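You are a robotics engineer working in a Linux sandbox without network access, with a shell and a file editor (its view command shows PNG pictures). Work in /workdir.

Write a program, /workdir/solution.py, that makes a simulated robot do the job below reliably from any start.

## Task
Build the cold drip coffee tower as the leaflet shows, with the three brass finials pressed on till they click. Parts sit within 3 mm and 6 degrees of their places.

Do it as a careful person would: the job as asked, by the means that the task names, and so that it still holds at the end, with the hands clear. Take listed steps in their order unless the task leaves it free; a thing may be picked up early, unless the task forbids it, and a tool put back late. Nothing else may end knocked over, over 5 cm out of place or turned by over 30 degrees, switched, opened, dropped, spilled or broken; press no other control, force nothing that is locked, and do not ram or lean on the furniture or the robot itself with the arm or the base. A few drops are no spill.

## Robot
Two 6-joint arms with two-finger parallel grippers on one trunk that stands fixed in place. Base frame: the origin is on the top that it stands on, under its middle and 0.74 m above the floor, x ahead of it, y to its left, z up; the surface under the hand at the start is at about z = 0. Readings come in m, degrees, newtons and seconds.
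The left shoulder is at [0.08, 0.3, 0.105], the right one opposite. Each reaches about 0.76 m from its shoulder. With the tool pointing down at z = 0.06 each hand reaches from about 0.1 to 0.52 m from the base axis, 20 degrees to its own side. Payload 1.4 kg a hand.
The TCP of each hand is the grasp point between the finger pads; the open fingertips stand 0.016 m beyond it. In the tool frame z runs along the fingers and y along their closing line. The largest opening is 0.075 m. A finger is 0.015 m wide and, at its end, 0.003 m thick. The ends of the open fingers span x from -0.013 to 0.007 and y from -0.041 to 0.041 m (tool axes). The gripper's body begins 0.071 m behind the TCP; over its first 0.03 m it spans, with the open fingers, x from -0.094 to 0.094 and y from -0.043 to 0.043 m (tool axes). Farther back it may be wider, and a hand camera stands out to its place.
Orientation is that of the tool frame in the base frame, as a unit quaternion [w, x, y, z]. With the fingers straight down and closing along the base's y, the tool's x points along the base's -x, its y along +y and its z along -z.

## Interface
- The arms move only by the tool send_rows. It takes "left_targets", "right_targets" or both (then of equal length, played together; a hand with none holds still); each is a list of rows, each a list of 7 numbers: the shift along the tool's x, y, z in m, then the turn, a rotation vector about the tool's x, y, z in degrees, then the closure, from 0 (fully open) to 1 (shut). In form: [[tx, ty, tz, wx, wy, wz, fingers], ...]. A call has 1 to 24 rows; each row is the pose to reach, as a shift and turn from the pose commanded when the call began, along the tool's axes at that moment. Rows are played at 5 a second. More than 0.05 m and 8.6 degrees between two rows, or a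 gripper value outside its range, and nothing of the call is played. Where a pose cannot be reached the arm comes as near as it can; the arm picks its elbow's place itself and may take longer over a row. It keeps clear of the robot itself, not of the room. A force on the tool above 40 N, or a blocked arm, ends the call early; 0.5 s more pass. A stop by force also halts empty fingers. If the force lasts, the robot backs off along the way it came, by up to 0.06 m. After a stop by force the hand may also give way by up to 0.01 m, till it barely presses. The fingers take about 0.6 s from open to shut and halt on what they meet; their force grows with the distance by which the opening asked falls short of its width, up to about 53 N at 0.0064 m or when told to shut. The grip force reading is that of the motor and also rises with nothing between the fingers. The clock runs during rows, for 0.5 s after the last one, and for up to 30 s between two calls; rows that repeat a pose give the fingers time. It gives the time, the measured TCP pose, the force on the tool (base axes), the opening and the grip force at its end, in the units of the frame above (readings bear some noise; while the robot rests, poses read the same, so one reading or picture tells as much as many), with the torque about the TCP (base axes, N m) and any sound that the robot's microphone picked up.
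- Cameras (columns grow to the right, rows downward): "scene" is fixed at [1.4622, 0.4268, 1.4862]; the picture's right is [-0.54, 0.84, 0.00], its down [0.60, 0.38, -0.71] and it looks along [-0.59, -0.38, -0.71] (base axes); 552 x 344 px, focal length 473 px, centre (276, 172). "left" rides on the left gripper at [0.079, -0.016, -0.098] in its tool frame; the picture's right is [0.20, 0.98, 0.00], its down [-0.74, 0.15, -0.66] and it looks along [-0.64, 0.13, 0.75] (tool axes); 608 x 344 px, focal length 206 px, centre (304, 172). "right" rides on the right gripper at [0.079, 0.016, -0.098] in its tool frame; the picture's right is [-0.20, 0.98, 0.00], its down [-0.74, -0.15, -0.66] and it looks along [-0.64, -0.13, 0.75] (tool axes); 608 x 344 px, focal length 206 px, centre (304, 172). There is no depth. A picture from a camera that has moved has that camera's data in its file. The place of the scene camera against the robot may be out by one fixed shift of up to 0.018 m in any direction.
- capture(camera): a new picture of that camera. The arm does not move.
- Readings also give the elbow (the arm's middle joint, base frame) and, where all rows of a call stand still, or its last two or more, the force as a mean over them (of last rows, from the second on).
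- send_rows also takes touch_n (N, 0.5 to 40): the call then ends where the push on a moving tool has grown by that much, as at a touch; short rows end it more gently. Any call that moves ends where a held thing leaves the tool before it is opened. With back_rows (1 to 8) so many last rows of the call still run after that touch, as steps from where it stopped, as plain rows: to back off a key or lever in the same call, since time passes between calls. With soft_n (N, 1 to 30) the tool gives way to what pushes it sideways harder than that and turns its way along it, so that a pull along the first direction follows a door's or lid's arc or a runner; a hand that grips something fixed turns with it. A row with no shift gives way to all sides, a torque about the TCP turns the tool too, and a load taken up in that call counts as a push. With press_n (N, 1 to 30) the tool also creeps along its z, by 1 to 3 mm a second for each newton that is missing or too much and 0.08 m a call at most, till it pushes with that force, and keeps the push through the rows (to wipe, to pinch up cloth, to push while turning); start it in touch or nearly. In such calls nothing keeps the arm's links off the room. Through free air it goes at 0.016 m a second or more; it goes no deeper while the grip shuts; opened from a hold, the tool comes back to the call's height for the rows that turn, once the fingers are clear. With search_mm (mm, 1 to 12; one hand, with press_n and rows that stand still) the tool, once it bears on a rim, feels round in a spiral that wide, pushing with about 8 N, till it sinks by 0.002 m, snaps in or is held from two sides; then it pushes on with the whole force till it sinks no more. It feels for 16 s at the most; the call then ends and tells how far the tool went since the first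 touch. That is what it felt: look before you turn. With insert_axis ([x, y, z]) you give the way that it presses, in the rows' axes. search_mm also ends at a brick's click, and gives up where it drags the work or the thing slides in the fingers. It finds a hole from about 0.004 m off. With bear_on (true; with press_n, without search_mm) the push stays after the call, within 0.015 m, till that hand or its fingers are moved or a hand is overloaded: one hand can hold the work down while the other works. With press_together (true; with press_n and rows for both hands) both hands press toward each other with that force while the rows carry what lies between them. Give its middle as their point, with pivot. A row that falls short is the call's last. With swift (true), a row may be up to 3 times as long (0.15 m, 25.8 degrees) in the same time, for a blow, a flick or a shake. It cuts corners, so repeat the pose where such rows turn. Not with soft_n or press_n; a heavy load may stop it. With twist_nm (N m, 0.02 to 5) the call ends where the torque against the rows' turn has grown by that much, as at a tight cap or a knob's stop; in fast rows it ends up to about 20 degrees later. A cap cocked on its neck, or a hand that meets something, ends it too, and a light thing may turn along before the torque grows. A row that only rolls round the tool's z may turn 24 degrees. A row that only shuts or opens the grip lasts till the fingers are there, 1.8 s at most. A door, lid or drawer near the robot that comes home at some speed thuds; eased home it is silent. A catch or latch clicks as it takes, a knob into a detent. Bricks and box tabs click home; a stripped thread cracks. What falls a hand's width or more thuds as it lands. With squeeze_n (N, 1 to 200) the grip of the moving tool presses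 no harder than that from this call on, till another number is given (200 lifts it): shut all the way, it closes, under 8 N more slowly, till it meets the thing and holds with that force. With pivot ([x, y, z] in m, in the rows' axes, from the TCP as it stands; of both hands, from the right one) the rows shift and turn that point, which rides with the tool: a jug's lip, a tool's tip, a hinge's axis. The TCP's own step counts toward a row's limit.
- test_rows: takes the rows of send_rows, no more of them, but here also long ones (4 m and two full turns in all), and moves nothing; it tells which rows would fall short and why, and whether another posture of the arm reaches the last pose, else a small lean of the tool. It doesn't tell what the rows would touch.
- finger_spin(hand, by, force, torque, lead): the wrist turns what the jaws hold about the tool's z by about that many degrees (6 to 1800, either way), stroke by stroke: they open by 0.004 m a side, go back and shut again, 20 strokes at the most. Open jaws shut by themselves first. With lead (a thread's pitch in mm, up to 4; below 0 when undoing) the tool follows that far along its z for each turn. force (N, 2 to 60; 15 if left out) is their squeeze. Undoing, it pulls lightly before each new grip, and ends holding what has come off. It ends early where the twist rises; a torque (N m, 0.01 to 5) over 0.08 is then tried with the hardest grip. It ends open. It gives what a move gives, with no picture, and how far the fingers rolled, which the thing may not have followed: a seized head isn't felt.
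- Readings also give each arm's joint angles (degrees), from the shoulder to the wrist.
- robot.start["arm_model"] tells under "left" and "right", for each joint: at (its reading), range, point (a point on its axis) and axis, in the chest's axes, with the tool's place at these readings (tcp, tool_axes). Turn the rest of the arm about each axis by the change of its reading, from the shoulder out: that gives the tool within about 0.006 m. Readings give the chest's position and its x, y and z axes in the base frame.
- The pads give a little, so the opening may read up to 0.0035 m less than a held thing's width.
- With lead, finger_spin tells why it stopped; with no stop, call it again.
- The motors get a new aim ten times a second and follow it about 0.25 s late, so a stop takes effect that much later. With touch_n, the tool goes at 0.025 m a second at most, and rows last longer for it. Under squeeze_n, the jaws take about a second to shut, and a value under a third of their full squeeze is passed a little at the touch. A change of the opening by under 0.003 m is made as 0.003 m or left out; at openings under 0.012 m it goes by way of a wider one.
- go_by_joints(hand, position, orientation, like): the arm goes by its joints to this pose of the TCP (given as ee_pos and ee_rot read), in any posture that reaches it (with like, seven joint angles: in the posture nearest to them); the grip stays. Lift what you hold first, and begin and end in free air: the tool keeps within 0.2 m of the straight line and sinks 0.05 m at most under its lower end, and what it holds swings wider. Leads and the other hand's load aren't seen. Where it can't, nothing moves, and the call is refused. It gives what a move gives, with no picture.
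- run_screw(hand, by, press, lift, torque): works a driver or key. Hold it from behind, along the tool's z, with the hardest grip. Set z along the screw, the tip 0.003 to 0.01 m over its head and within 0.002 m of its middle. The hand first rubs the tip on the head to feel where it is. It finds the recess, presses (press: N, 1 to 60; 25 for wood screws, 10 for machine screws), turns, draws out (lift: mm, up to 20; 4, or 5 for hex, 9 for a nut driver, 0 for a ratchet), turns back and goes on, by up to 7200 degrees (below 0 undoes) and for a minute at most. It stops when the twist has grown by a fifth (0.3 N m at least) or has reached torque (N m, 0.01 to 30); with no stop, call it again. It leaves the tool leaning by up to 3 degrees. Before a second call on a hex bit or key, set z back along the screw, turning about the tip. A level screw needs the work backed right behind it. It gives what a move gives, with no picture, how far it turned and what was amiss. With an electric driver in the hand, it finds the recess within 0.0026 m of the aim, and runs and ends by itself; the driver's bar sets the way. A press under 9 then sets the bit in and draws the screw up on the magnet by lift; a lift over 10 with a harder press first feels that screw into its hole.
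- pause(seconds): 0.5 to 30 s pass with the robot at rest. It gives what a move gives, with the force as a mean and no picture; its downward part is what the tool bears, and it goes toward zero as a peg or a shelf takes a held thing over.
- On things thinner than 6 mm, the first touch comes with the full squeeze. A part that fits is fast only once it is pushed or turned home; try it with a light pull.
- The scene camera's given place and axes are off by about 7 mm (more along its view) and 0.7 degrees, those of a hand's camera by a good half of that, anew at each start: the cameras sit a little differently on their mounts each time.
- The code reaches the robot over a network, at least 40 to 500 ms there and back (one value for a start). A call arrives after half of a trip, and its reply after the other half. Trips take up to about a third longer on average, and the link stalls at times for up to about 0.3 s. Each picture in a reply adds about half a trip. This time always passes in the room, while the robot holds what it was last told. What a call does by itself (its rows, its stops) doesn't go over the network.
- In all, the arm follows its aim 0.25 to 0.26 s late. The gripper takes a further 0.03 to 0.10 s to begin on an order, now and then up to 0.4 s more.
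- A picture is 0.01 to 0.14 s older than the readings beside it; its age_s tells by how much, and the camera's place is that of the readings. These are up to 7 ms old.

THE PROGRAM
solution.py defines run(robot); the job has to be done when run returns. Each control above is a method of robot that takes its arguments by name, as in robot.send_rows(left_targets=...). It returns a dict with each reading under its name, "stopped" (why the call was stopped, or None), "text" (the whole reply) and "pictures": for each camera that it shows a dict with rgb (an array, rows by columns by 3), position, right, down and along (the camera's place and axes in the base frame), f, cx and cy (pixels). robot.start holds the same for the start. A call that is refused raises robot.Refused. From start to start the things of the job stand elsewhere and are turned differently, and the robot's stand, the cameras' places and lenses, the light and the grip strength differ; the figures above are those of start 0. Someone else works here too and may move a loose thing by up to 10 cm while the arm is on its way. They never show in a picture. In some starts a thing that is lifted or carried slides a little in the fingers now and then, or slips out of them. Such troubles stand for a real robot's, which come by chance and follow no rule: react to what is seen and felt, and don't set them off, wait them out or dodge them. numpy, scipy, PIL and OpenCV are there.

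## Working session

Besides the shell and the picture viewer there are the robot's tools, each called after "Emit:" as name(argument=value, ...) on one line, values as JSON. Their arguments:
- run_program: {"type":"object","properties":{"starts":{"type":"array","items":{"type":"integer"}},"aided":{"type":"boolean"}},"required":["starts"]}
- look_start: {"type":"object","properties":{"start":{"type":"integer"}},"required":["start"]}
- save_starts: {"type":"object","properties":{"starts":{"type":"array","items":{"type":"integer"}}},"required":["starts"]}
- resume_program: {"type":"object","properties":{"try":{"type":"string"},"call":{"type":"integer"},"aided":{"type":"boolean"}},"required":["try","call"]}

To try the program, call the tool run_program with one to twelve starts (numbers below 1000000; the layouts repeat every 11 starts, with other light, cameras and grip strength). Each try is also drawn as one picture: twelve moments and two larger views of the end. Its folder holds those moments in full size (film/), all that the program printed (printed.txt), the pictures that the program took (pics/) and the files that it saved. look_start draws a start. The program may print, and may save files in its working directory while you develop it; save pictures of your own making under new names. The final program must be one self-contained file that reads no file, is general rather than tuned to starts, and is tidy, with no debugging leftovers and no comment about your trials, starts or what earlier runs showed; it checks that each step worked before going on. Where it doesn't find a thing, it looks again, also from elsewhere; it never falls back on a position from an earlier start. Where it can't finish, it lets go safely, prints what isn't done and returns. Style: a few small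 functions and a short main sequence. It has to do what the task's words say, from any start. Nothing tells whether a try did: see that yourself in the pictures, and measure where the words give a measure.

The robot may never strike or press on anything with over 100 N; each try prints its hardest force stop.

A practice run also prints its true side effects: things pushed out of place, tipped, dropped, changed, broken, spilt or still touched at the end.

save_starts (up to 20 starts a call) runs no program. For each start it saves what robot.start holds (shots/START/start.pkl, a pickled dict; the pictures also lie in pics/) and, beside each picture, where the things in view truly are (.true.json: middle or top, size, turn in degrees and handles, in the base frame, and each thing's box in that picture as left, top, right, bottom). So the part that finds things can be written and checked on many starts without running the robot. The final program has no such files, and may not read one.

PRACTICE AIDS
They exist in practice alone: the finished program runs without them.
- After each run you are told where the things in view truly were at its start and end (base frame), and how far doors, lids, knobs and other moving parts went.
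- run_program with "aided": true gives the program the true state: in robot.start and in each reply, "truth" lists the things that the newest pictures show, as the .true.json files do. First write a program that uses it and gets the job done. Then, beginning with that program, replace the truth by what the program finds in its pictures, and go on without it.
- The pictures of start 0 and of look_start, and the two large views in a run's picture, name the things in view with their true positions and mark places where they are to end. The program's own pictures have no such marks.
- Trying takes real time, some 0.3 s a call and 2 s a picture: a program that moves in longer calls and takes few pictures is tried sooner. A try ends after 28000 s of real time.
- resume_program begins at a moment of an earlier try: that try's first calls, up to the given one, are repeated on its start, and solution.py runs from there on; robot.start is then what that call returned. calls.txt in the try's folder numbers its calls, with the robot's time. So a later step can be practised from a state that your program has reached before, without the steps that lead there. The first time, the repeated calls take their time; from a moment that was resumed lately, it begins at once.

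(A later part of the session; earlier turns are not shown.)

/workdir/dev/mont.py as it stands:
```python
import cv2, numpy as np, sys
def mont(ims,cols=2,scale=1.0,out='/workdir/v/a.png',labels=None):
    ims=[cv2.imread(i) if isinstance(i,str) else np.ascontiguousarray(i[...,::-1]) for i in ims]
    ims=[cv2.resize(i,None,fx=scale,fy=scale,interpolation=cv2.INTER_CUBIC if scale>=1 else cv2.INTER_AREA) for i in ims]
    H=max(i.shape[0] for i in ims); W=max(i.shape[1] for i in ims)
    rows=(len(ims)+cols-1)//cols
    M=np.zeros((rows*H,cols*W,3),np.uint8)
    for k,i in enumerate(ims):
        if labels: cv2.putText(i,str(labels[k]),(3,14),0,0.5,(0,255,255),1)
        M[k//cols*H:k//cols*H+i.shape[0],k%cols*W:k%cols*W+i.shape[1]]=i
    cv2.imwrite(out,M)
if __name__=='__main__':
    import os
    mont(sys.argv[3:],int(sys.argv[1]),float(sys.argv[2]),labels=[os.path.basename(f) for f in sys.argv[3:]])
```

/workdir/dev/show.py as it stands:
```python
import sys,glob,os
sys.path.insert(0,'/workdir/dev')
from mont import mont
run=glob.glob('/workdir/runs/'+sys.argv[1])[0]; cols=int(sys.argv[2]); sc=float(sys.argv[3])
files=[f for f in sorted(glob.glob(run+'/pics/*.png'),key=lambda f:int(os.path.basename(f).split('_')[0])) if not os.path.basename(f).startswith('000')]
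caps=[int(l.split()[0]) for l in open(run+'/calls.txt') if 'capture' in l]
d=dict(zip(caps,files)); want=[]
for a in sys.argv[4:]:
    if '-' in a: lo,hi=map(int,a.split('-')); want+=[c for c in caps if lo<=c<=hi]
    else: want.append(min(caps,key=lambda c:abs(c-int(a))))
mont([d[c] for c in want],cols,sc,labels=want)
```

View /workdir/v/a.png

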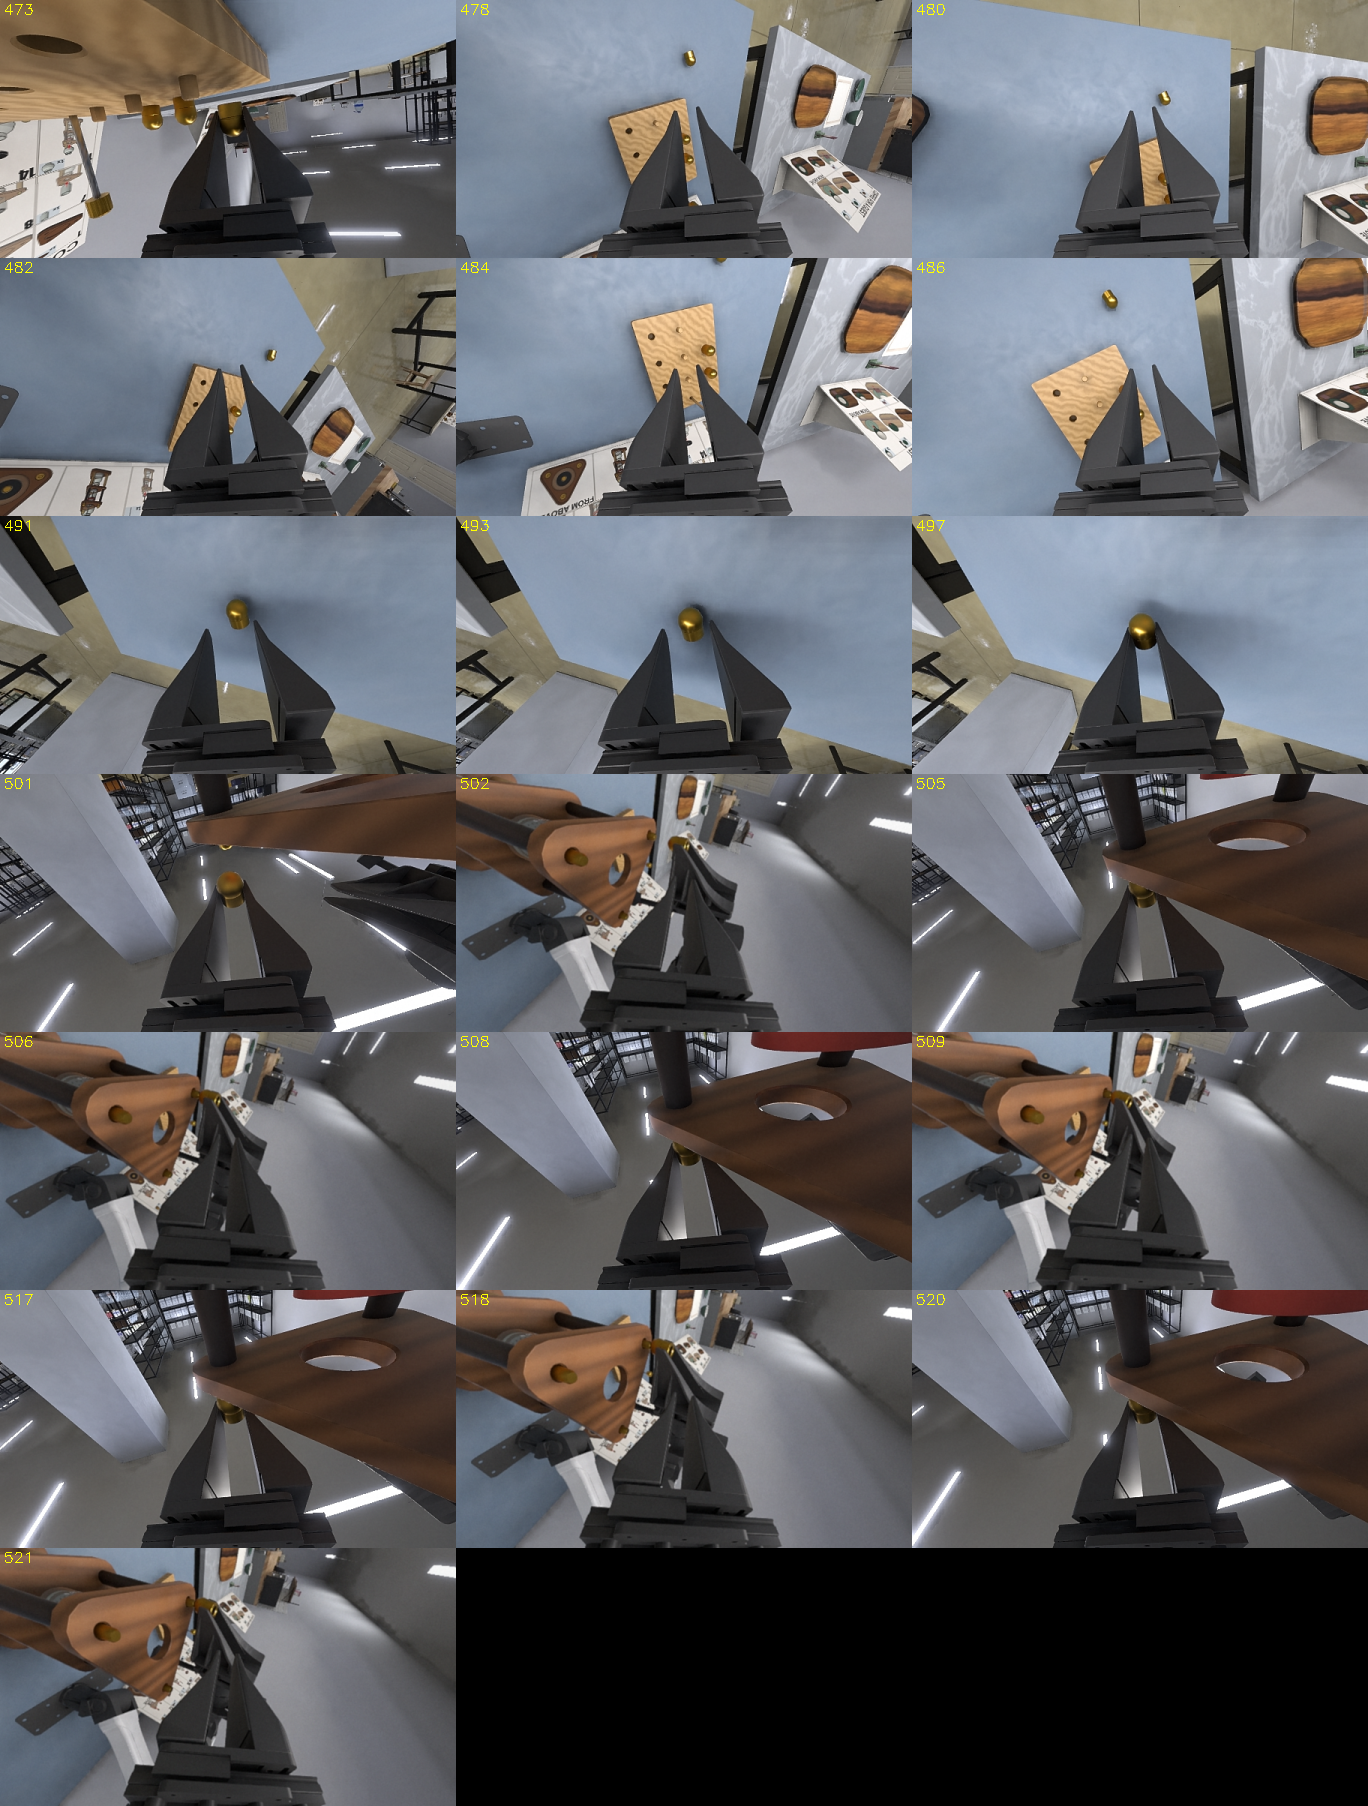

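```bash
cd /workdir; cat src/p7_finding.py; sed -n '/^SHAPES/,/^}/p' src/p2_shapes.py; grep -n "^def \|^class " src/p2_shapes.py src/p1_frames.py; sed -n '/^def spins/,/^def [a-z]*(.*zzzz/p' src/p2_shapes.py | head -60
```

```text
# ---------------------------------------------------------------- finding

SYMMETRY = {'base': 120, 'shelf': 120, 'rack': 360, 'leaflet': 360}  # all others are round
TABLE = (-0.2, -0.85), (0.58, 0.3)
SPOTS = {'right': [(0.28, -0.28, 0), (0.3, -0.45, 0), (0.22, -0.62, 0), (0.05, -0.55, 0), (-0.05, -0.6, 0.12),
                   (0.18, -0.35, 0), (0.36, -0.1, 0), (0.2, -0.05, 0), (0, -0.17, 0)],
         'left': [(0.36, 0.1, 0), (0.3, -0.1, 0), (0.14, 0.08, 0)]}


def spins(kind):
    """The turns about its axis that leave a thing looking the same; in finer steps where the wrist is cramped."""
    return turn('z', np.arange(0, 360, SYMMETRY.get(kind, {'needle': 2, 'finial': 5}.get(kind, 15))))


@functools.lru_cache(maxsize=None)
def rests(kind):
    """The frames in which a thing stays put on a level top, the most upright first."""
    if kind in SYMMETRY:
        return [np.eye(4)]
    shape, found = SHAPES[kind], []
    hull = ConvexHull(shape.corners[:, ::2])
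    for (x, z, offset), ends in zip(hull.equations, hull.points[hull.simplices]):
        rest = shift(z=-offset) @ turn('y', np.degrees(np.arctan2(x, -z)))
        (along, _, height), feet = carry(rest, shape.middle[None])[0], ends @ rest[0, ::2]
        stance = np.ptp(feet)
        if x > -1e-6 and abs(along - feet.mean()) < stance / 2 + 0.003 and stance > min(0.45 * height, 0.015):
            found.append(shift(-along) @ rest)
    return sorted(found, key=lean)


@functools.lru_cache(maxsize=None)
def sketch(kind, rest):
    """Points on a resting thing and on the top round it, their materials, and which of them are on the thing."""
    points, materials, frame = [], [], rests(kind)[rest]
    for name, offset, count in [(kind, frame, 50)] + [(name, offset, 4) for name, offset in STOCK if kind == 'rack']:
        shape = SHAPES[name]
        nearest = [shape.pieces[number].material
                   for number in np.argmin([piece.distance(shape.dots) for piece in shape.pieces], axis=0)]
        chosen = RANDOM.choice(np.flatnonzero(np.array(nearest) != 'faint'), count)
        points += [*carry(offset, shape.dots[chosen] * 0.9 + shape.middle * 0.1)]
        materials += [MATERIALS.index(nearest[number]) for number in chosen]
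    if kind == 'leaflet':
        face = SHAPES[kind].pieces[0]
        around = face.middle + 1.15 * (np.linspace(*face.ends, 5).reshape(-1, 3) - face.middle)
        around = around[abs((around - face.middle) / (face.corners.max(0) - face.middle)).max(1) > 1.1]
    else:
        sides, around = ConvexHull(carry(frame, SHAPES[kind].corners)[:, :2]).equations, ring(1, 0, 24)
        around *= ((0.012 - sides[:, 2]) / np.maximum(around[:, :2] @ sides[:, :2].T, 1e-6)).min(1)[:, None]
    materials += [np.bincount(materials).argmax()] * len(around)
    return np.r_[points, around], np.array(materials), np.arange(len(materials)) < len(points)


def heat(view, places, level):
    """For each resting thing and each of its places: the likeness summed on it and round it, and the points counted.

    What is known to stand higher than the level is left out.
    """
    grid = np.mgrid[4:view.size[0]:8, 4:view.size[1]:8].T
    solids = [solid for solid in view.scene.solids() if carry(solid[2], solid[1].corners)[:, 2].max() > level + 0.003]
    covered = np.any([np.isfinite(depth) for _, _, depth in view.hits(grid.reshape(-1, 2), solids)], axis=0)
    covered = cv2.dilate(covered.reshape(grid.shape[:2]).astype(np.uint8), np.ones((2, 2))) > 0
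    maps, not_table = np.zeros((len(MATERIALS), *view.size[::-1])), 1 - likeness(view.colour, FAINT) ** 2
    for material in {material for resting in places for material in sketch(*resting)[1]}:
        maps[material] = likeness(view.colour, material) * not_table
    maps[GLASS] = np.clip(tint(view.colour) / 0.07, 0, 1)
    for resting, frames in places.items():
        points, materials, inside = sketch(*resting)
        sums, near = np.zeros((len(frames), 2, 2)), view.within(*view.project(frames[:, :3, 3]), border=-40)
        shares = np.c_[inside / inside.sum(), ~inside / (~inside).sum()]
        for some in np.array_split(np.flatnonzero(near), 1 + near.sum() // 1000):
            pixels, depth = view.project(carry(frames[some], points))
            column, row = np.moveaxis(np.clip(pixels, 0, view.size - 1).astype(int), -1, 0)
            seen = view.within(pixels, depth) & ~covered[row // 8, column // 8]
            weight = seen / (1 + (depth / view.arm.RANGE) ** 4)
            sums[some] = np.stack([(maps[materials, row, column] * weight) @ shares, weight @ shares], axis=1)
        yield sums


def is_vacant(scene, kind, poses):
    """For a stack of poses, whether a thing would keep out of the others, but for their outer millimetres.

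    An upright one may stand in the rack or in the tower.
    """
    shape, vacant = SHAPES[kind], np.ones(len(poses), bool)
    dots = shape.dots[::len(shape.dots) // 30 + 1]
    inward = unit(dots[:, :2]) * np.minimum(norm(dots[:, :2], axis=1, keepdims=True), 0.009)
    core = carry(poses, np.c_[dots[:, :2] - inward, np.clip(dots[:, 2], 0.005, shape.high[2] - 0.005)])
    for other in scene.things:
        if other.known:
            encloses = bool(other.built or other.kind == 'rack') and kind not in (other.kind, 'shelf')
            outside = other.shape.distance(carry(inv(other.pose), core), 0.003).min(1) > 0.002
            vacant &= outside | encloses & (poses[:, 2, 2] > 0.87)
    return vacant


def guesses(scene, views, restings, low, high, level=0.0):
    """For each kind of thing and way of resting: the few free poses within a level rectangle that look most like it."""
    places = {}
    for kind, rest in restings:
        step, lying = 0.003 + 0.07 * SHAPES[kind].radius, 1 < lean(rests(kind)[rest]) < 179
        x, y, angle = np.mgrid[low[0]:high[0]:step * (1 + 0.3 * lying), low[1]:high[1]:step * (1 + 0.3 * lying),
                               0:360 if lying else SYMMETRY.get(kind, 1):15].reshape(3, -1)
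        places[kind, rest] = shift(x, y, level) @ turn('z', angle)
    totals = [np.zeros((len(frames), 2, 2)) for frames in places.values()]
    for view in views:
        totals = [total + sums for total, sums in zip(totals, heat(view.recall(), places, level))]
    found = []
    for ((kind, rest), frames), sums in zip(places.items(), totals):
        score = (sums[:, 0] / (sums[:, 1] + [0.25, 0.05])) @ [1, -1]
        order = np.argsort(-score)[:min(3000, sum(score > 0.12))]
        poses = frames[order] @ rests(kind)[rest]
        left = is_vacant(scene, kind, poses)
        for _ in range(4):
            if left.any():
                best = left.argmax()
                found.append((kind, poses[best]))
                left &= norm((frames[order] - frames[order[best]])[:, :2, 3], axis=1) > 0.6 * SHAPES[kind].radius
    return found


def weigh(scene, views, thing, pose, leaning):
    """Puts a thing near a pose and fits it to all views; returns the share of its outline that they bear out."""
    rough = thing.kind in SYMMETRY or lean(pose) > 20
    thing.put(scene.belief, pose, spread(5 + 4 * rough, 6 * leaning, 7 * leaning, 6 * rough),
              shift(*carry(pose, thing.shape.middle[None])[0]))
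    lengths = np.array([len(view.recall().contour(thing)[0]) for view in views])
    best = np.argsort(-lengths)[:4]
    shares = np.nan_to_num([views[number].recall().fit(thing, need=0.4) for number in best])
    return shares @ lengths[best] / (lengths[best].sum() + 10) - 0.08 * leaning - 0.15 * (lean(pose) > 150)


def is_borne(scene, thing, pose):
    """Whether a thing in this pose would rest on the table or on another thing."""
    return carry(pose, thing.shape.corners)[:, 2].min() < 0.007 or scene.gap(thing, pose) < 0.006


def find(scene, views, things, candidates, leanings=(False,)):
    """Gives things those of the candidate poses that fit best; things that are not found stay without a parent."""
    trials = []
    for (kind, pose), leaning in itertools.product(candidates, leanings):
        thing = next(thing for thing in things if thing.kind == kind)
        with scene.belief.trial():
            share = weigh(scene, views, thing, pose, leaning)
            unmoved = share > 0.42 and any(pose is hint for hint in thing.hints)
            trials.append((share + 0.1 * unmoved, kind, thing.pose, leaning))
        thing.parent = None
    say('find', ' '.join(f'{kind[:4]}:{share:.2f}@{pose[0,3]:.3f},{pose[1,3]:.3f},{pose[2,3]:.3f} L{lean(pose):.0f}{"*" * leaning}' for share, kind, pose, leaning in sorted(trials, key=lambda trial: -trial[0])[:8]))
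    for share, kind, pose, leaning in sorted(trials, key=lambda trial: -trial[0]):
        thing = next((thing for thing in things if thing.kind == kind and not thing.parent), None)
        if thing and share > 0.42 and is_vacant(scene, kind, pose[None])[0] and is_borne(scene, thing, pose):
            weigh(scene, views, thing, pose, leaning)
    refit(views, things)


def find_upright(scene, views, things):
    restings = sorted({(thing.kind, 0) for thing in things})
    find(scene, views, things, guesses(scene, views, restings, *TABLE))


def find_fallen(scene, views, thing, low, high):
    """Seeks a thing within a rectangle, resting any way on the table or on something flat, or leaning on it."""
    restings = [(thing.kind, rest) for rest in range(len(rests(thing.kind)))]
    flats = scene.every('base', 'shelf', 'rack')
    refit(views, flats)
    candidates = [(thing.kind, pose) for pose in thing.hints] + guesses(scene, views, restings, low, high)
    for flat in flats:
        if flat.known:
            corners = carry(flat.pose, flat.shape.corners)
            start, end = np.maximum(low, corners.min(0)[:2]), np.minimum(high, corners.max(0)[:2])
            if (start < end).all():
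                candidates += guesses(scene, views, restings, start, end, corners[:, 2].max())
    find(scene, views, [thing], candidates, (False, True))


def refit(views, things):
    for view, thing in itertools.product(views, things):
        if thing.known:
            view.recall().fit(thing, need=0.6)


def look_at(scene, arm, spots, distance, slope):
    """A picture of each spot that the arm can get a view of; spots above the table are seen more from the side."""
    views = []
    for spot in np.array(spots, float):
        with contextlib.suppress(Unreachable):
            travel(scene, arm, viewpoint(Space(scene, arm), spot, distance, slope - 200 * spot[2]))
            views.append(look(scene, arm))
    return views


def sweep(scene, slope):
    """Pictures of the whole table from above."""
    views = []
    for hand, spots in SPOTS.items():
        views += look_at(scene, scene.arms[hand], spots, 0.4, slope)
        park(scene, scene.arms[hand])
    return views


def survey(scene):
    """Finds everything on the table, the large and plain things first, and looks again for what is missing."""
    (base,), (leaflet,), views = scene.every('base'), scene.every('leaflet'), []
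    find_upright(scene, [View(scene, scene.mast, scene.robot.start['pictures']['scene'])], [leaflet])
    if leaflet.known:
        leaflet.put(scene.belief, leaflet.pose, spread(15, 0, 0, 4))
    for slope in (70, 58, 80):
        views += sweep(scene, slope)
        refit(views, [leaflet])
        for kinds, afresh in itertools.product(INVENTORY, (True, False)):
            group = scene.every(*kinds)
            if not all(thing.known for thing in group):
                wanted = [thing for thing in group if afresh and thing is not leaflet or not thing.known]
                for thing in wanted:
                    thing.parent = None
                find_upright(scene, views, wanted)
        say('survey', [thing.kind for thing in scene.things if not thing.known])
        if all(thing.known for thing in scene.things):
            break
    base.built, scene.safe_height = 'base', 0.115
    scene.ground = [thing.pose[:2, 3] for thing in scene.things if thing.known and thing.root is thing is not leaflet]


def relocate(scene, thing):
    """Finds a lost thing again: first round about where it was last, then anywhere on the table."""
    views = []
    if thing.hints:
        spot = carry(thing.hints[0], thing.shape.middle[None])[0] * [1, 1, 0]
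        views = look_at(scene, scene.arms['right'], [spot, *spot + ring(0.1, 0, 4)], 0.33, 65)
        find_fallen(scene, views, thing, spot[:2] - 0.2, spot[:2] + 0.2)
    if not thing.known:
        find_fallen(scene, views + sweep(scene, RANDOM.uniform(55, 80)), thing, *TABLE)
    if not thing.known:
        raise Trouble(f'the {thing.kind} is not to be found')
    if thing.kind == 'base' and thing.hints:
        thing.rest = thing.rest @ max(spins('base'), key=lambda spin: np.trace(inv(thing.hints[0]) @ thing.pose @ spin))


SHAPES = {
    'base': plate(0.0277, 0.042, ('rubber', 0, 0.006), ('walnut', 0.006, 0.024)),
    'shelf': plate(0.0215, 0.0205, ('walnut', 0, 0.012)),
    'rack': Shape([block('oak', ((-99, 99), (-73, 73), (0, 22)))]),
    'leaflet': Shape([block('paper', ((-1, 0), (-208, 208), (0,)), ((-145, -144), (-208, 208), (269,))),
                      block('faint', ((-195, -5), (-204, 204), (0,)), ((-148,), (-204, 204), (262,)))], spacing=0.03),
    'drip dish': Shape([lathe('faint', (40.5, 0), (40.5, 15.5)), lathe('steel', (40.5, 15.5), (40.5, 16))]),
    'carafe': Shape([lathe('glass', (31, 0), (35, 4.5), (35, 54.7), (22.7, 77.6)),
                     lathe('glass', (22.7, 77.6), (22.9, 88))]),
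    'funnel': Shape([lathe('faint', (15.5, 0), (19, 8.2)), lathe('white', (26, 8.2), (26, 24))]),
    'pale post': Shape([lathe('oak', (5, 0), (5, 14)), lathe('oak', (9, 14), (9, 139)),
                        lathe('brass', (5, 139), (5, 162), (3, 165))]),
    'coffee cylinder': Shape([lathe('glass', (19.5, 0), (19.5, 20)), lathe('glass', (28, 20), (28, 95))]),
    'filter': Shape([lathe('faint', (24.5, 0), (24.5, 4)), lathe('steel', (24.5, 4), (24.5, 4.5)),
                     lathe('faint', (2, 4.5), (2, 48.5)), lathe('black', (6, 48.5), (6, 62))]),
    'spreader': Shape([lathe('faint', (23, 0), (24.3, 5.6)), lathe('red', (28, 5.6), (28, 19))]),
    'dark post': Shape([lathe('ebony', (9, 0), (9, 115)), lathe('brass', (5, 115), (5, 134), (3, 137))]),
    'finial': Shape([lathe('brass', (9.7, 0), (10.5, 18), (9.4, 22), (5.5, 26), (2, 27.2))]),
    'globe': Shape([lathe('glass', (19.6, 0), (19.6, 16)),
                    lathe('glass', (22, 16), (32.5, 24), (38.9, 34), (41.5, 47.7), (40, 58), (36.1, 70), (24.2, 84.7)),
                    lathe('glass', (24.2, 84.7), (24.3, 98))]),
    'lid': Shape([lathe('black', (20, 0), (21.8, 2), (21.8, 6)), lathe('black', (27, 6), (27, 17))],
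                 [Rim('black', 0.004, 0.017)]),
    'needle': Shape([lathe('steel', (0.5, 0), (2.9, 7), (2.9, 104)), lathe('brass', (9.6, 104), (9.6, 119), (5, 122))]),
}
src/p2_shapes.py:3:class Piece:
src/p2_shapes.py:45:class Rim:
src/p2_shapes.py:57:class Shape:
src/p2_shapes.py:85:def ring(radius, z, sides=32):
src/p2_shapes.py:90:def lathe(material, *profile):
src/p2_shapes.py:96:def block(material, *boxes):
src/p2_shapes.py:101:def plate(corner, middle, *layers):
src/p2_shapes.py:111:def jaws(opening):
src/p2_shapes.py:120:def limb(*balls):
src/p2_shapes.py:126:def hinge(half_width, *discs):
src/p1_frames.py:22:class Trouble(Exception):
src/p1_frames.py:26:class Unreachable(Trouble):
src/p1_frames.py:32:def shift(x=0.0, y=0.0, z=0.0):
src/p1_frames.py:39:def turn(axis, angle):
src/p1_frames.py:49:def from_twist(twist):
src/p1_frames.py:56:def to_twist(frame):
src/p1_frames.py:60:def adjoint(frame):
src/p1_frames.py:67:def carry(frame, points):
src/p1_frames.py:71:def unit(vectors):
src/p1_frames.py:75:def lean(frame):
src/p1_frames.py:80:def apart(frame, goal):
src/p1_frames.py:86:def spread(across, up, tilt, spin):
src/p1_frames.py:91:def pointing(heading, tilt):
src/p1_frames.py:107:def forward(hand, joints):
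src/p1_frames.py:115:def inverse(hand, tool):
src/p1_frames.py:133:def overhang(joints):
src/p1_frames.py:139:def joint_twists(hand, frames):
src/p1_frames.py:146:def gravity_torques(hand, joints):
```

```bash
cd /workdir; cat src/p5_scene.py src/p6_motion.py; cat dev/wrap.py dev/go.py
```

```text
# ---------------------------------------------------------------- planning

KEEP_OUT = 0.032  # the arms refuse to come closer than this to the robot's other parts
LEVER = np.array([7, 7, 6, 4, 3, 2]) * MM  # about how far a degree of each joint moves the hand
# What stands on the table, in groups that are sought together; and what stands in the rack, and where.
INVENTORY = [['base', 'shelf', 'shelf'], ['rack', 'leaflet'], ['drip dish', 'funnel', 'filter', 'spreader', 'lid'],
             ['carafe', 'coffee cylinder', 'globe']]
STOCK = [(kind, shift(x, y, z))
         for kind, y, z in (('dark post', 0, 0.022), ('pale post', 0.05, 0.008), ('finial', -0.05, 0.022))
         for x in (-0.026, 0.024, 0.074)] + [('needle', shift(-0.074, 0, 0.004))]


class Scene:
    def __init__(self, robot):
        self.robot, self.belief, self.site = robot, Belief(), None
        self.ground = []  # places that are known to be on the table
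        self.clicks = self.knocks = self.failures = 0
        self.arms = {hand: Arm(self.belief, hand, robot.start) for hand in MIRROR}
        self.worker = self.arms['right']  # the left arm works only to fetch what this one cannot get at
        self.mast = Mast(self.belief, robot.start['pictures']['scene'])
        self.safe_height = 0.27  # above all that may stand where it is not believed to
        self.things = [Thing(self.belief, kind) for kinds in INVENTORY for kind in kinds]
        rack, = self.every('rack')
        rack.put(self.belief, np.eye(4), np.zeros(6))
        for kind, offset in STOCK:
            self.things.append(Thing(self.belief, kind))
            self.things[-1].put(rack, offset, spread(1.5, 1, 1, 0))
        rack.parent = None

    def every(self, *kinds):
        return [thing for thing in self.things if thing.kind in kinds]

    def gap(self, thing, poses):
        """How far a thing would keep from all others in a pose, or in each of a stack of them."""
        return np.min([other.shape.distance(carry(inv(other.pose) @ poses, thing.shape.dots)).min(-1)
                       for other in self.things if other.known and other is not thing], axis=0)

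    def solids(self):
        """Owner, shape and pose of all that is known to stand in the room."""
        solids = [(thing, thing.shape, thing.pose) for thing in self.things if thing.known]
        for arm in self.arms.values():
            solids += [(arm, shape, pose) for shape, pose in arm.bodies(arm.physical(arm.true_joints))]
            solids += [(arm, STAND, MIRROR[arm.hand]), (arm.fingers, arm.fingers.shape, arm.pose)]
        return solids + [(None, POLE, np.eye(4))]


class Space:
    """The room as one arm meets it. What its tool carries may come as close as it likes to the things touched.

    What rides on a lost thing is avoided where it was last. After repeated failures the ease is scattered,
    so that another way gets its turn.
    """

    def __init__(self, scene, arm, touched=(), carried=None, expected=()):
        held = [(thing.shape, inv(arm.pose) @ thing.pose) for thing in (arm.fingers, arm.load) if thing]
        astray = [thing for thing in scene.things if not thing.known and thing.parent and thing.root.hints]
        self.arm, self.carried, self.safe_height = arm, carried or held, 0.2 if astray else scene.safe_height
        solids = [solid for solid in scene.solids() if solid[0] not in (arm, arm.fingers, arm.load or arm)]
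        solids += [(thing, thing.shape, thing.pose) for thing in astray]
        solids += [(None, shape, pose) for shape, pose in expected]
        self.owners, self.touched, self.scatter = [solid[0] for solid in solids], touched, 0.4 * (scene.failures > 1)
        self.obstacles = [(shape, inv(pose)) for _, shape, pose in solids]
        self.balls = np.array([[*carry(pose, shape.middle[None])[0], shape.radius] for _, shape, pose in solids])
        self.robot = np.array([owner not in scene.things for owner in self.owners])
        self.untouched = np.array([owner not in touched for owner in self.owners])

    def nearest(self, shape, pose, gap, which, more=()):
        """Lowers the gap, for a stack of poses of a shape, to its distance from some of the obstacles."""
        middle = carry(pose, shape.middle[None])
        near = (norm(middle - self.balls[:, :3], axis=2) < self.balls[:, 3] + shape.radius + gap[:, None]).any(0)
        for solid, into in [*itertools.compress(self.obstacles, near & which), *more]:
            close = solid.box_distance(carry(into, middle)[:, 0]) < shape.radius + np.maximum(gap, 0)
            if close.any():
                dots = carry((into @ pose)[close], shape.dots)
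                gap[close] = np.minimum(gap[close], solid.distance(dots, np.maximum(gap[close, None], 1e-6)).min(1))
        return gap

    def gaps(self, joints):
        """For a stack of postures: the gap to the nearest thing (0.03 at most), and that to the table.

        The wrist also keeps away from the shoulder's axis, where the arm would swing round.
        """
        arm, real = self.arm, self.arm.physical(joints)
        bodies = arm.bodies(real, self.carried)
        gap = np.minimum(np.minimum(overhang(real), overhang(joints)) - 0.025, 0.03)
        for shape, pose in arm.bodies(real - arm.true_joints + arm.joints, self.carried):
            gap = self.nearest(shape, pose, gap + KEEP_OUT, self.robot) - KEEP_OUT
        own = [(STAND, MIRROR[arm.hand]), (bodies[0][0], inv(bodies[0][1]))]
        for number, (shape, pose) in enumerate(bodies):
            avoided = ~self.robot & (self.untouched | (number < len(LINKS)))
            gap = self.nearest(shape, pose, gap, avoided, own * (number > 1))
        return gap, np.min([carry(pose, shape.corners)[..., 2].min(1) for shape, pose in bodies[1:]], axis=0)

    def ease(self, tools):
        """How easily rows of tool frames are reached: 1 or more is ample, below 0 is impossible."""
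        joints = self.arm.reach(tools)
        ease = np.fmin(self.arm.headroom(joints).min(-1) / 2.5, (overhang(joints) - 0.02) / 0.06).min(1)
        if (ease > 0).any():
            gap, height = self.gaps(joints[ease > 0].reshape(-1, 6))
            least = np.minimum(gap, np.where(height > 0.001, np.inf, height - 0.001)).reshape(-1, tools.shape[1]).min(1)
            ease[ease > 0] = np.minimum(ease[ease > 0], least / 0.015)
        return (np.minimum(ease, 1) + 0.1 * np.minimum(ease, 2)) * RANDOM.uniform(1 - self.scatter, 1, len(ease))

    def open_view(self, eye, target, spare, unless=()):
        """Whether nothing but the things named stands between the eye and what lies within spare of the target."""
        line = np.linspace(eye, target + unit(eye - target) * spare, 40)
        near = (norm(line[:, None] - self.balls[:, :3], axis=2) < self.balls[:, 3]).any(0)
        near &= [owner not in unless for owner in self.owners]
        return all(solid.distance(carry(into, line)).min() > 0.004
                   for solid, into in itertools.compress(self.obstacles, near))


def off_centre(cameras, target):
    """How far a point lies from the part of the picture that the fingers leave free; 1 is that part's border."""
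    right, down, ahead = np.einsum('ni,nij->jn', unit(target - cameras[:, :3, 3]), cameras[:, :3, :3])
    return np.hypot(right / 0.75, (down + 0.33) / 0.28) + 9 * (ahead < 0)


def between(start, end, step):
    return np.linspace(start, end, 2 + int(norm((end - start) * LEVER) / step))


def route(space, start, goal):
    """Postures to pass through, well clear of things and, away from the ends, above all loose parts."""
    ends = np.array([start, goal])
    (end_gaps, end_heights), end_places = space.gaps(ends), space.arm.frames(ends)[6][:, :2, 3]

    def free_part(line):
        gap, height = space.gaps(line)
        away = norm((line[:, None] - ends) * LEVER, axis=2)
        aside = norm(space.arm.frames(line)[6][:, None, :2, 3] - end_places, axis=2)
        free = ((gap > np.minimum(0.027 * care, (end_gaps + 0.2 * care * away).min(1) - 0.001))
                & (height > np.minimum(space.safe_height, (end_heights + 0.7 * care * aside).min(1) - 0.003)))
        return line[:len(line) if free.all() else free.argmin()]

    def passable(first, last):
        line = between(first, last, 0.015)
        return len(free_part(line[1::4])) == len(line[1::4]) and len(free_part(line)) == len(line)

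    for care in (1, 0.6, 0.3):
        path = [start, goal] if passable(start, goal) else grow_trees(free_part, ends)
        if path:
            break
    else:
        raise Unreachable('no free way for the arm')
    for _ in range(40 * (len(path) > 2)):
        first, last = np.sort(RANDOM.choice(len(path) - 1, 2, replace=len(path) < 3))
        cut = [path[i] + (path[i + 1] - path[i]) * np.clip(RANDOM.uniform(-0.4, 1.4), 0, 1) for i in (first, last)]
        if first < last and passable(*cut):
            path = path[:first + 1] + cut + path[last + 1:]
            path = path[:1] + [joints for before, joints in zip(path, path[1:]) if norm(joints - before) > 1e-6]
    return path


def grow_trees(free_part, ends):
    """Grows a random tree from each end until the two meet; each node is the path that leads to it."""
    low = np.maximum(ends.min(0) - [35, 50, 60, 40, 25, 25], LIMITS[0] + 8)
    high = np.minimum(ends.max(0) + [35, 15, 25, 30, 25, 25], LIMITS[1] - 5)
    trees = [[[ends[0]]], [[ends[1]]]]
    for attempt in range(250):
        aim = RANDOM.uniform(low, high)
        for side, length in ((attempt % 2, 12), (1 - attempt % 2, None)):
            nearest = min(trees[side], key=lambda path: norm((path[-1] - aim) * LEVER))
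            line = between(nearest[-1], aim, 0.015)[1:]
            reached = free_part(line[:length])
            if not len(reached):
                break
            trees[side].append(nearest + [reached[-1]])
            if length is None and len(reached) == len(line):
                return trees[0][-1] + trees[1][-1][-2::-1]
            aim = reached[-1]
    return None


def viewpoint(space, target, distance, slope, across=None, spare=0.05, unless=()):
    """A posture from which the camera sees the target from about that far and at about that slope.

    The line of sight is square to the direction across, if one is given.
    """
    arm, found = space.arm, []
    low, high = np.array([[-120, -70, 25, -70, 28, -105], [150 if arm.hand == 'right' else 105, 70, 155, 84, 152, 105]])

    def seeing(joints):
        tools = arm.frames(joints)[6]
        cameras = arm.camera_at(tools)
        sight, astray = target - cameras[:, :3, 3], off_centre(cameras, target)
        cost = (2 * abs(np.log(norm(sight, axis=1) / distance)) + astray ** 2
                + abs(np.degrees(np.arcsin(-unit(sight)[:, 2])) - slope) / 25
                + 0.6 * norm((joints - arm.true_joints) * LEVER, axis=1))
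        if across is not None:
            cost += 1.5 * (unit(sight[:, :2]) @ unit(across[:2])) ** 2
        usable = (astray < 0.9) & (np.minimum(tools[:, 2, 3], cameras[:, 2, 3] - 0.02) > space.safe_height)
        order = np.argsort(cost)
        order = order[usable[order]]
        for first in range(0, min(len(order), 900), 60):
            some = order[first:first + 60]
            gap, height = space.gaps(joints[some])
            for index in some[(gap >= 0.025) & (height > space.safe_height) & (arm.headroom(joints[some]).min(1) > 1)]:
                if space.open_view(cameras[index, :3, 3], target, spare, unless):
                    yield joints[index]

    for scatter in (None, 14, 9, 5):
        trials = (RANDOM.choice(found, 4000) + RANDOM.normal(0, scatter, (4000, 6)) if found
                  else RANDOM.uniform(low, high, (30000, 6)))
        found = list(itertools.islice(seeing(np.clip([*found, *trials], low, high)), 12))
    if not found:
        raise Unreachable('no place to look from')
    return found[0]


# ---------------------------------------------------------------- moving

BACKLASH = np.array([0.17, 0.32, 0.36, 0.28, 0.2, 0.18])  # command that friction swallows when a joint reverses
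FULL_OPENING = 0.075
PARKED = np.array([-20, -25, 65, 78, 90, 0])


def row_length(joints):
    """The steps between postures, each as a share of the longest row that is used."""
    tools = forward('right', joints)[6]
    spin = np.degrees(Rotation.from_matrix((inv(tools[:-1]) @ tools[1:])[:, :3, :3]).magnitude())
    return np.maximum.reduce([norm(np.diff(tools[:, :3, 3], axis=0), axis=1) / 0.045, spin / 7.5,
                              abs(np.diff(joints, axis=0)).max(1) / 11])


def send(scene, arm, commands):
    """Plays a list of joint commands as rows, and raises if the arm is stopped or cannot follow."""
    line = np.array([arm.command, *commands])
    line = np.concatenate([np.linspace(start, end, 2 + int(length))[1:]
                           for start, end, length in zip(line, line[1:], row_length(line))])
    for batch in np.split(line, range(24, len(line), 24)):
        twists = map(to_twist, inv(forward(arm.hand, arm.command)[6]) @ forward(arm.hand, batch)[6])
        rows = [[*twist[:3].tolist(), *np.degrees(twist[3:]).tolist(), arm.closure] for twist in twists]
        reply = scene.robot.send_rows(**{arm.hand + '_targets': rows})
        for step in np.diff([arm.command, *batch], axis=0):
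            arm.way = np.where(abs(step) > 0.02, np.sign(step), arm.way)
        for each in scene.arms.values():
            each.read(reply)
        halted = reply['stopped'] or 'out of reach' in reply['text'] and 'the arm fell short'
        arm.command = arm.joints if halted else batch[-1]
        scene.clicks += any(sound in str(reply.get('heard')) for sound in ('snap', 'click'))
        scene.knocks += any(cause in str(reply['stopped']) for cause in ('blocked', 'force'))
        if arm.load and arm.opening < 0.5 * arm.width:
            arm.load.lose()
            arm.load, halted = None, 'the part has slipped out of the fingers'
        if halted:
            raise Trouble(halted)
    return reply


def travel(scene, arm, goal):
    """Takes the arm to a posture by a free way, slowly near both ends."""
    path = route(Space(scene, arm), arm.true_joints, goal)
    fine = np.concatenate([between(start, end, 0.002)[1:] for start, end in zip(path, path[1:])])
    step = row_length(np.array([path[0], *fine]))
    pace = np.minimum(0.22 + 0.3 * np.minimum(step.cumsum(), step.sum() - step.cumsum()), 0.8)
    rows = np.flatnonzero(np.diff(np.floor((step / pace).cumsum())))
    lag = arm.command - arm.joints - arm.way * BACKLASH / 2
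    arm.loosen(1)
    send(scene, arm, [arm.reading_for(fine[row]) + lag * (1 - row / len(fine)) for row in [*rows, len(fine) - 1]])


def park(scene, arm):
    """Folds the arm up high, turned to where it is clear of things."""
    postures = PARKED + np.outer(np.array([0, -25, 25, -50, 50]) - 40 * (arm.hand == 'right'), np.eye(6)[0])
    travel(scene, arm, postures[Space(scene, arm).gaps(postures)[0].argmax()])


def glide(scene, arm, tool, pace=0.008):
    """Moves the tool straight to a frame near by, allowing for the joints' friction."""
    twist = to_twist(inv(arm.pose) @ tool)
    count = 1 + int(max(norm(twist[:3]), 0.15 * norm(twist[3:])) / pace)
    line = arm.reach(np.array([arm.pose @ from_twist(twist * (row + 1) / count) for row in range(count)]))
    if np.isnan(line).any() or abs(np.diff([arm.true_joints, *line], axis=0)).max() > 25:
        raise Unreachable('out of reach')
    change = line - arm.true_joints
    reverses = (abs(change[-1]) > 0.12) & (np.sign(change[-1]) != arm.way)
    commands = arm.command + change + reverses * np.sign(change[-1]) * BACKLASH
    return send(scene, arm, np.clip(commands, LIMITS[0] + 0.1, LIMITS[1] - 0.1))


def settle(scene, arm, thing, goal, within, pace=0.008):
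    """Glides until the fingers, or what they hold, are believed to stand in the goal frame; returns the rest."""
    for glides_left in (3, 2, 1, 0):
        hold = inv(thing.pose) @ arm.pose
        tool = arm.relieved(goal @ hold, goal)
        rest = apart(thing.pose, tool @ inv(hold))
        if rest < within or not glides_left:
            return rest
        if norm(glide(scene, arm, tool, pace)[arm.hand + '_ft_force']) > 20:
            push(scene, arm, goal[:3, 3], np.zeros(3))
            raise Trouble('something is in the way')


def yielding(arm, joints, point, force):
    """How many degrees each soft joint gives as the tool presses on a point with this force."""
    return np.r_[force, np.cross(point, force)] @ joint_twists(arm.hand, arm.frames(joints)) / STIFFNESS


def push(scene, arm, point, force):
    """Sets the command so far beyond the readings that the tool presses on a point with this force."""
    command = np.clip(arm.joints + yielding(arm, arm.true_joints, point, force), LIMITS[0] + 0.1, LIMITS[1] - 0.1)
    return send(scene, arm, np.linspace(arm.command, command, 3 + int(abs(command - arm.command).max() / 2))[1:])


def set_jaws(scene, arm, opening):
    arm.closure = float(np.clip(1 - opening / FULL_OPENING, 0, 1))
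    send(scene, arm, [arm.command] * 2)


def look(scene, arm):
    return View(scene, arm, scene.robot.capture(camera=arm.hand)['pictures'][arm.hand])




# ======== development wrapper
import pickle as _pickle, time as _time, os as _os, traceback as _tb, sys as _sys
np.set_printoptions(precision=4, suppress=True, linewidth=200)
DEV = {'n': 0, 'log': [], 'scene': None, 'truth': None, 't0': _time.time(), 'snap': True, 'time_s': 0, 'fits': []}
class _Proxy:
    def __init__(s, robot):
        s.robot, s.start, s.Refused = robot, robot.start, robot.Refused
        DEV['truth'] = robot.start.get('truth'); DEV['log'].append(('start', {}, robot.start))
    def __getattr__(s, name):
        def call(**kw):
            r = getattr(s.robot, name)(**kw); DEV['n'] += 1
            DEV['time_s'] = r.get('time_s', DEV['time_s'])
            if r.get('truth'): DEV['truth'] = r['truth']
            q = dict(r); q['pictures'] = {c: {k: v for k, v in p.items() if k != 'rgb'} for c, p in (r.get('pictures') or {}).items()}
            DEV['log'].append((name, kw, q))
            if r.get('stopped'): say('STOPPED', r['stopped'])
            for line in r.get('text', '').split('\n'):
                if 'heard' in line or 'short' in line: say('TEXT', line)
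            return r
        return call
def say(*a):
    with open('say.txt', 'a') as f: print(f"[{DEV['n']} {DEV['time_s']:.0f}s {_time.time()-DEV['t0']:.0f}r]", *a, file=f)
def _state(scene):
    own = [t for a in scene.arms.values() for t in (a.camera, a.fingers)]
    objs = [scene.belief] + list(scene.arms.values()) + own + scene.things + [scene.mast.camera, scene.mast]
    ref = lambda v: ('@', objs.index(v)) if isinstance(v, (Thing, Arm, Belief, Mast)) else v
    dump = lambda o: {k: ref(v) for k, v in o.__dict__.items() if k not in ('shape', 'cached', 'robot', 'reply', 'arms', 'things')}
    return [dump(o) for o in objs + [scene]]
def _restore(state, robot=None):
    scene = Scene.__new__(Scene)
    objs = [Belief.__new__(Belief)] + [Arm.__new__(Arm) for _ in range(2)] + [Thing.__new__(Thing) for _ in range(len(state) - 4)]
    mast = 'mast' in state[-1]
    if mast: objs[-1] = Mast.__new__(Mast)
    for o, d in zip(objs + [scene], state):
        o.__dict__.update({k: objs[v[1]] if isinstance(v, tuple) and len(v) == 2 and isinstance(v[0], str) and v[0] == '@' else v for k, v in d.items()})
    if mast: objs = objs[:-2]
    for t in objs[3:]: t.shape = SHAPES.get(t.kind); t.__dict__.setdefault('hints', [])
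    scene.__dict__.setdefault('site', None); scene.__dict__.setdefault('failures', 0)
    for a in objs[1:3]: a.cached = (None, None); a.fingers.shape = jaws(round(a.opening, 4)); a.reply = {a.hand + '_joint angles': np.insert(a.joints, 2, 0), a.hand + '_opening': a.opening}
    scene.robot, scene.arms, scene.things = robot, {a.hand: a for a in objs[1:3]}, objs[7:]
    scene.__dict__.setdefault('worker', scene.arms['right']); scene.belief.cov = scene.belief.cov.astype(float); scene.__dict__.setdefault('clicks', 0); scene.__dict__.setdefault('knocks', 0)
    scene.__dict__.setdefault('ground', [t.pose[:2, 3] for t in scene.things if t.known and t.root is t and t.kind != 'leaflet'])
    return scene
def snapshot(scene, name):
    _os.makedirs('snap', exist_ok=True); _pickle.dump(_state(scene), open(f'snap/{name}.pkl', 'wb'))
_look = look
def look(scene, arm):
    view = _look(scene, arm); DEV['scene'] = scene
    if DEV['snap']: snapshot(scene, f"{DEV['n']:03d}_{arm.hand}")
    return view
def truths():
    T = DEV['truth'] or []; return T['things'] if isinstance(T, dict) else T
def finish():
    _pickle.dump(DEV['log'], open('log.pkl', 'wb')); print('cpu', round(_time.process_time()), 'real', round(_time.time() - DEV['t0']))
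"""python3 dev/go.py LAST [run step]: builds solution.py for the truth-started test, optionally resumed"""
import sys,glob,base64,zlib,os
os.chdir('/workdir'); last=int(sys.argv[1]); res,call='',0
if len(sys.argv)>2:
    f=glob.glob(f'runs/{sys.argv[2]}/snap/step{int(sys.argv[3]):02d}_*.pkl')[0]; call=int(f.split('_')[-1][:-4])
    res=base64.b64encode(zlib.compress(open(f,'rb').read())).decode(); print('resume',sys.argv[2],'call',call)
open('/tmp/cfg.py','w').write(f'LAST={last}\nCALL0={call}\nRESUME={res!r}\nDROPS={os.environ.get("DROPS","{}")}\n')
os.system('dev/mk.sh /tmp/cfg.py dev/s2.py '+os.environ.get('EXTRA',''))
```

```bash
cd /workdir; cat dev/s2.py dev/mk.sh dev/ed.py; cat dev/final.py; python3 dev/show.py 040_start79 4 0.56 695-745 930-965
```

```text
_run,_send=run,send
class _Enough(Exception): pass
def dev_step(scene,i,step):
    snapshot(scene,f"step{i:02d}_{DEV['n']}"); DEV['step']=step.name
    if i>=LAST: raise _Enough()
    say('STEP',step.name)
def send(scene,arm,commands):
    rows=DROPS.get(DEV.get('step'))
    if rows and arm.load and len(commands)>=12:
        del DROPS[DEV['step']]; say('FORCED DROP'); part=arm.load
        _send(scene,arm,commands[:rows]); part.lose(); arm.load=None
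        set_jaws(scene,arm,arm.opening+0.008); set_jaws(scene,arm,0); raise Trouble('forced drop')
    return _send(scene,arm,commands)
def run(robot):
    global DROPS
    if isinstance(DROPS,list): DROPS=dict(DROPS[int(robot.start['pictures']['left']['rgb'].sum())%len(DROPS)]); print('drops',list(DROPS))
    robot=_Proxy(robot)
    try:
        if RESUME:
            import base64,zlib; scene=_restore(_pickle.loads(zlib.decompress(base64.b64decode(RESUME))),robot); DEV['n']=CALL0
            print('undone',assemble(scene))
            for arm in scene.arms.values(): park(scene,arm)
        else: _run(robot)
    except _Enough: print('enough')
    except Exception as e: say(_tb.format_exc()); print('CRASH',repr(e)[:200])
    finally: robot.capture(camera='scene'); finish()
#!/bin/bash
cd /workdir; cat src/p*.py dev/wrap.py "$@" > solution.py; python3 -m py_compile solution.py
def sub(p,a,b):
    p='/workdir/src/'+[f for f in __import__('os').listdir('/workdir/src') if f.startswith(p)][0] if '/' not in p else p
    s=open(p).read(); assert s.count(a)==1,(p,a,s.count(a)); open(p,'w').write(s.replace(a,b))
def cut(p,a,b,new):
    """replaces from a up to (not including) b; b None = to the end"""
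    p='/workdir/src/'+[f for f in __import__('os').listdir('/workdir/src') if f.startswith(p)][0] if '/' not in p else p
    s=open(p).read(); assert s.count(a)==1,(p,a,s.count(a)); i=s.index(a); j=len(s) if b is None else s.index(b,i+1); open(p,'w').write(s[:i]+new+s[j:])
"""python3 dev/final.py [out]: builds the finished program from src without the development hooks"""
import glob,re,sys,ast,os,builtins
os.chdir('/workdir')
s=''.join(open(f).read() for f in sorted(glob.glob('src/p*.py')))
s='\n'.join(l for l in s.split('\n') if not l.strip().startswith('say(') and not l.endswith('# DEV'))
def sub(a,b,n=1):
    global s
    assert s.count(a)==n,(a,s.count(a)); s=s.replace(a,b)
sub("def inspect(scene, part, seat, tag=''):","def inspect(scene, part, seat):")
s=re.sub(r"inspect\(scene, part, seat, '\w+'\)","inspect(scene, part, seat)",s)
s,n=re.subn(r"    shares, right = observe\(scene, seat.holder, scene.arms.values\(\), part=part\), scene.worker\n    rel = .*\n    return shares\n","    return observe(scene, seat.holder, scene.arms.values(), part=part)\n",s); assert n==1
sub("    shares = observe(scene, part)\n","    observe(scene, part)\n",2)
sub("    shares = observe(scene, base)\n","    observe(scene, base)\n")
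sub(", 180 - lean(hold), picking, placing\n","\n")
sub("part, spin, hold, *info = max","part, spin, hold = max")
sub(", inv(part.pose) @ tool, tilt, force, ease))",", inv(part.pose) @ tool))")
sub("reply = push(scene, arm, part.pose[:3, 3], [0, 0, -force])","push(scene, arm, part.pose[:3, 3], [0, 0, -force])")
sub("    merit, hold = max(options, key=lambda option: option[0])\n","    _, hold = max(options, key=lambda option: option[0])\n")
assert not re.search(r'\bsay\b|DEV|_tb|\btag\b',s)
tree=ast.parse(s)
top={n.name for n in tree.body if isinstance(n,(ast.FunctionDef,ast.ClassDef))}|{t.id for n in tree.body if isinstance(n,ast.Assign) for x in n.targets for t in ast.walk(x) if isinstance(t,ast.Name)}|{(a.asname or a.name) for n in tree.body if isinstance(n,(ast.Import,ast.ImportFrom)) for a in n.names}
used={n.id for n in ast.walk(tree) if isinstance(n,ast.Name) and isinstance(n.ctx,ast.Load)}
print('unused top',top-used-{'run'})
attrs={n.attr for n in ast.walk(tree) if isinstance(n,ast.Attribute) and isinstance(n.ctx,ast.Load)}
print('unused attrs',{n.attr for n in ast.walk(tree) if isinstance(n,ast.Attribute) and isinstance(n.ctx,ast.Store)}-attrs,{f.name for c in tree.body if isinstance(c,ast.ClassDef) for f in c.body if isinstance(f,ast.FunctionDef) and f.name!='__init__'}-attrs)
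for f in [n for c in tree.body for n in ([c] if isinstance(c,ast.FunctionDef) else c.body if isinstance(c,ast.ClassDef) else []) if isinstance(n,ast.FunctionDef)]:
    st={n.id for n in ast.walk(f) if isinstance(n,ast.Name) and isinstance(n.ctx,ast.Store)}|{a.arg for a in ast.walk(f) if isinstance(a,ast.arg)}|{n.name for n in ast.walk(f) if isinstance(n,(ast.FunctionDef,ast.ExceptHandler)) and n is not f and n.name}
    ld={n.id for n in ast.walk(f) if isinstance(n,ast.Name) and isinstance(n.ctx,ast.Load)}
    if st-ld-{'_','self'}: print(f.name,'unused',st-ld-{'_','self'})
    if ld-st-top-set(dir(builtins))-{'FIXED','PLAY'}: print(f.name,'undefined',ld-st-top-set(dir(builtins)))
L=s.split('\n'); print(len(L),'lines; over 130:',[i+1 for i,l in enumerate(L) if len(l)>130],'over 120:',sum(len(l)>120 for l in L))
open(sys.argv[1] if len(sys.argv)>1 else 'solution.py','w').write(s)
```

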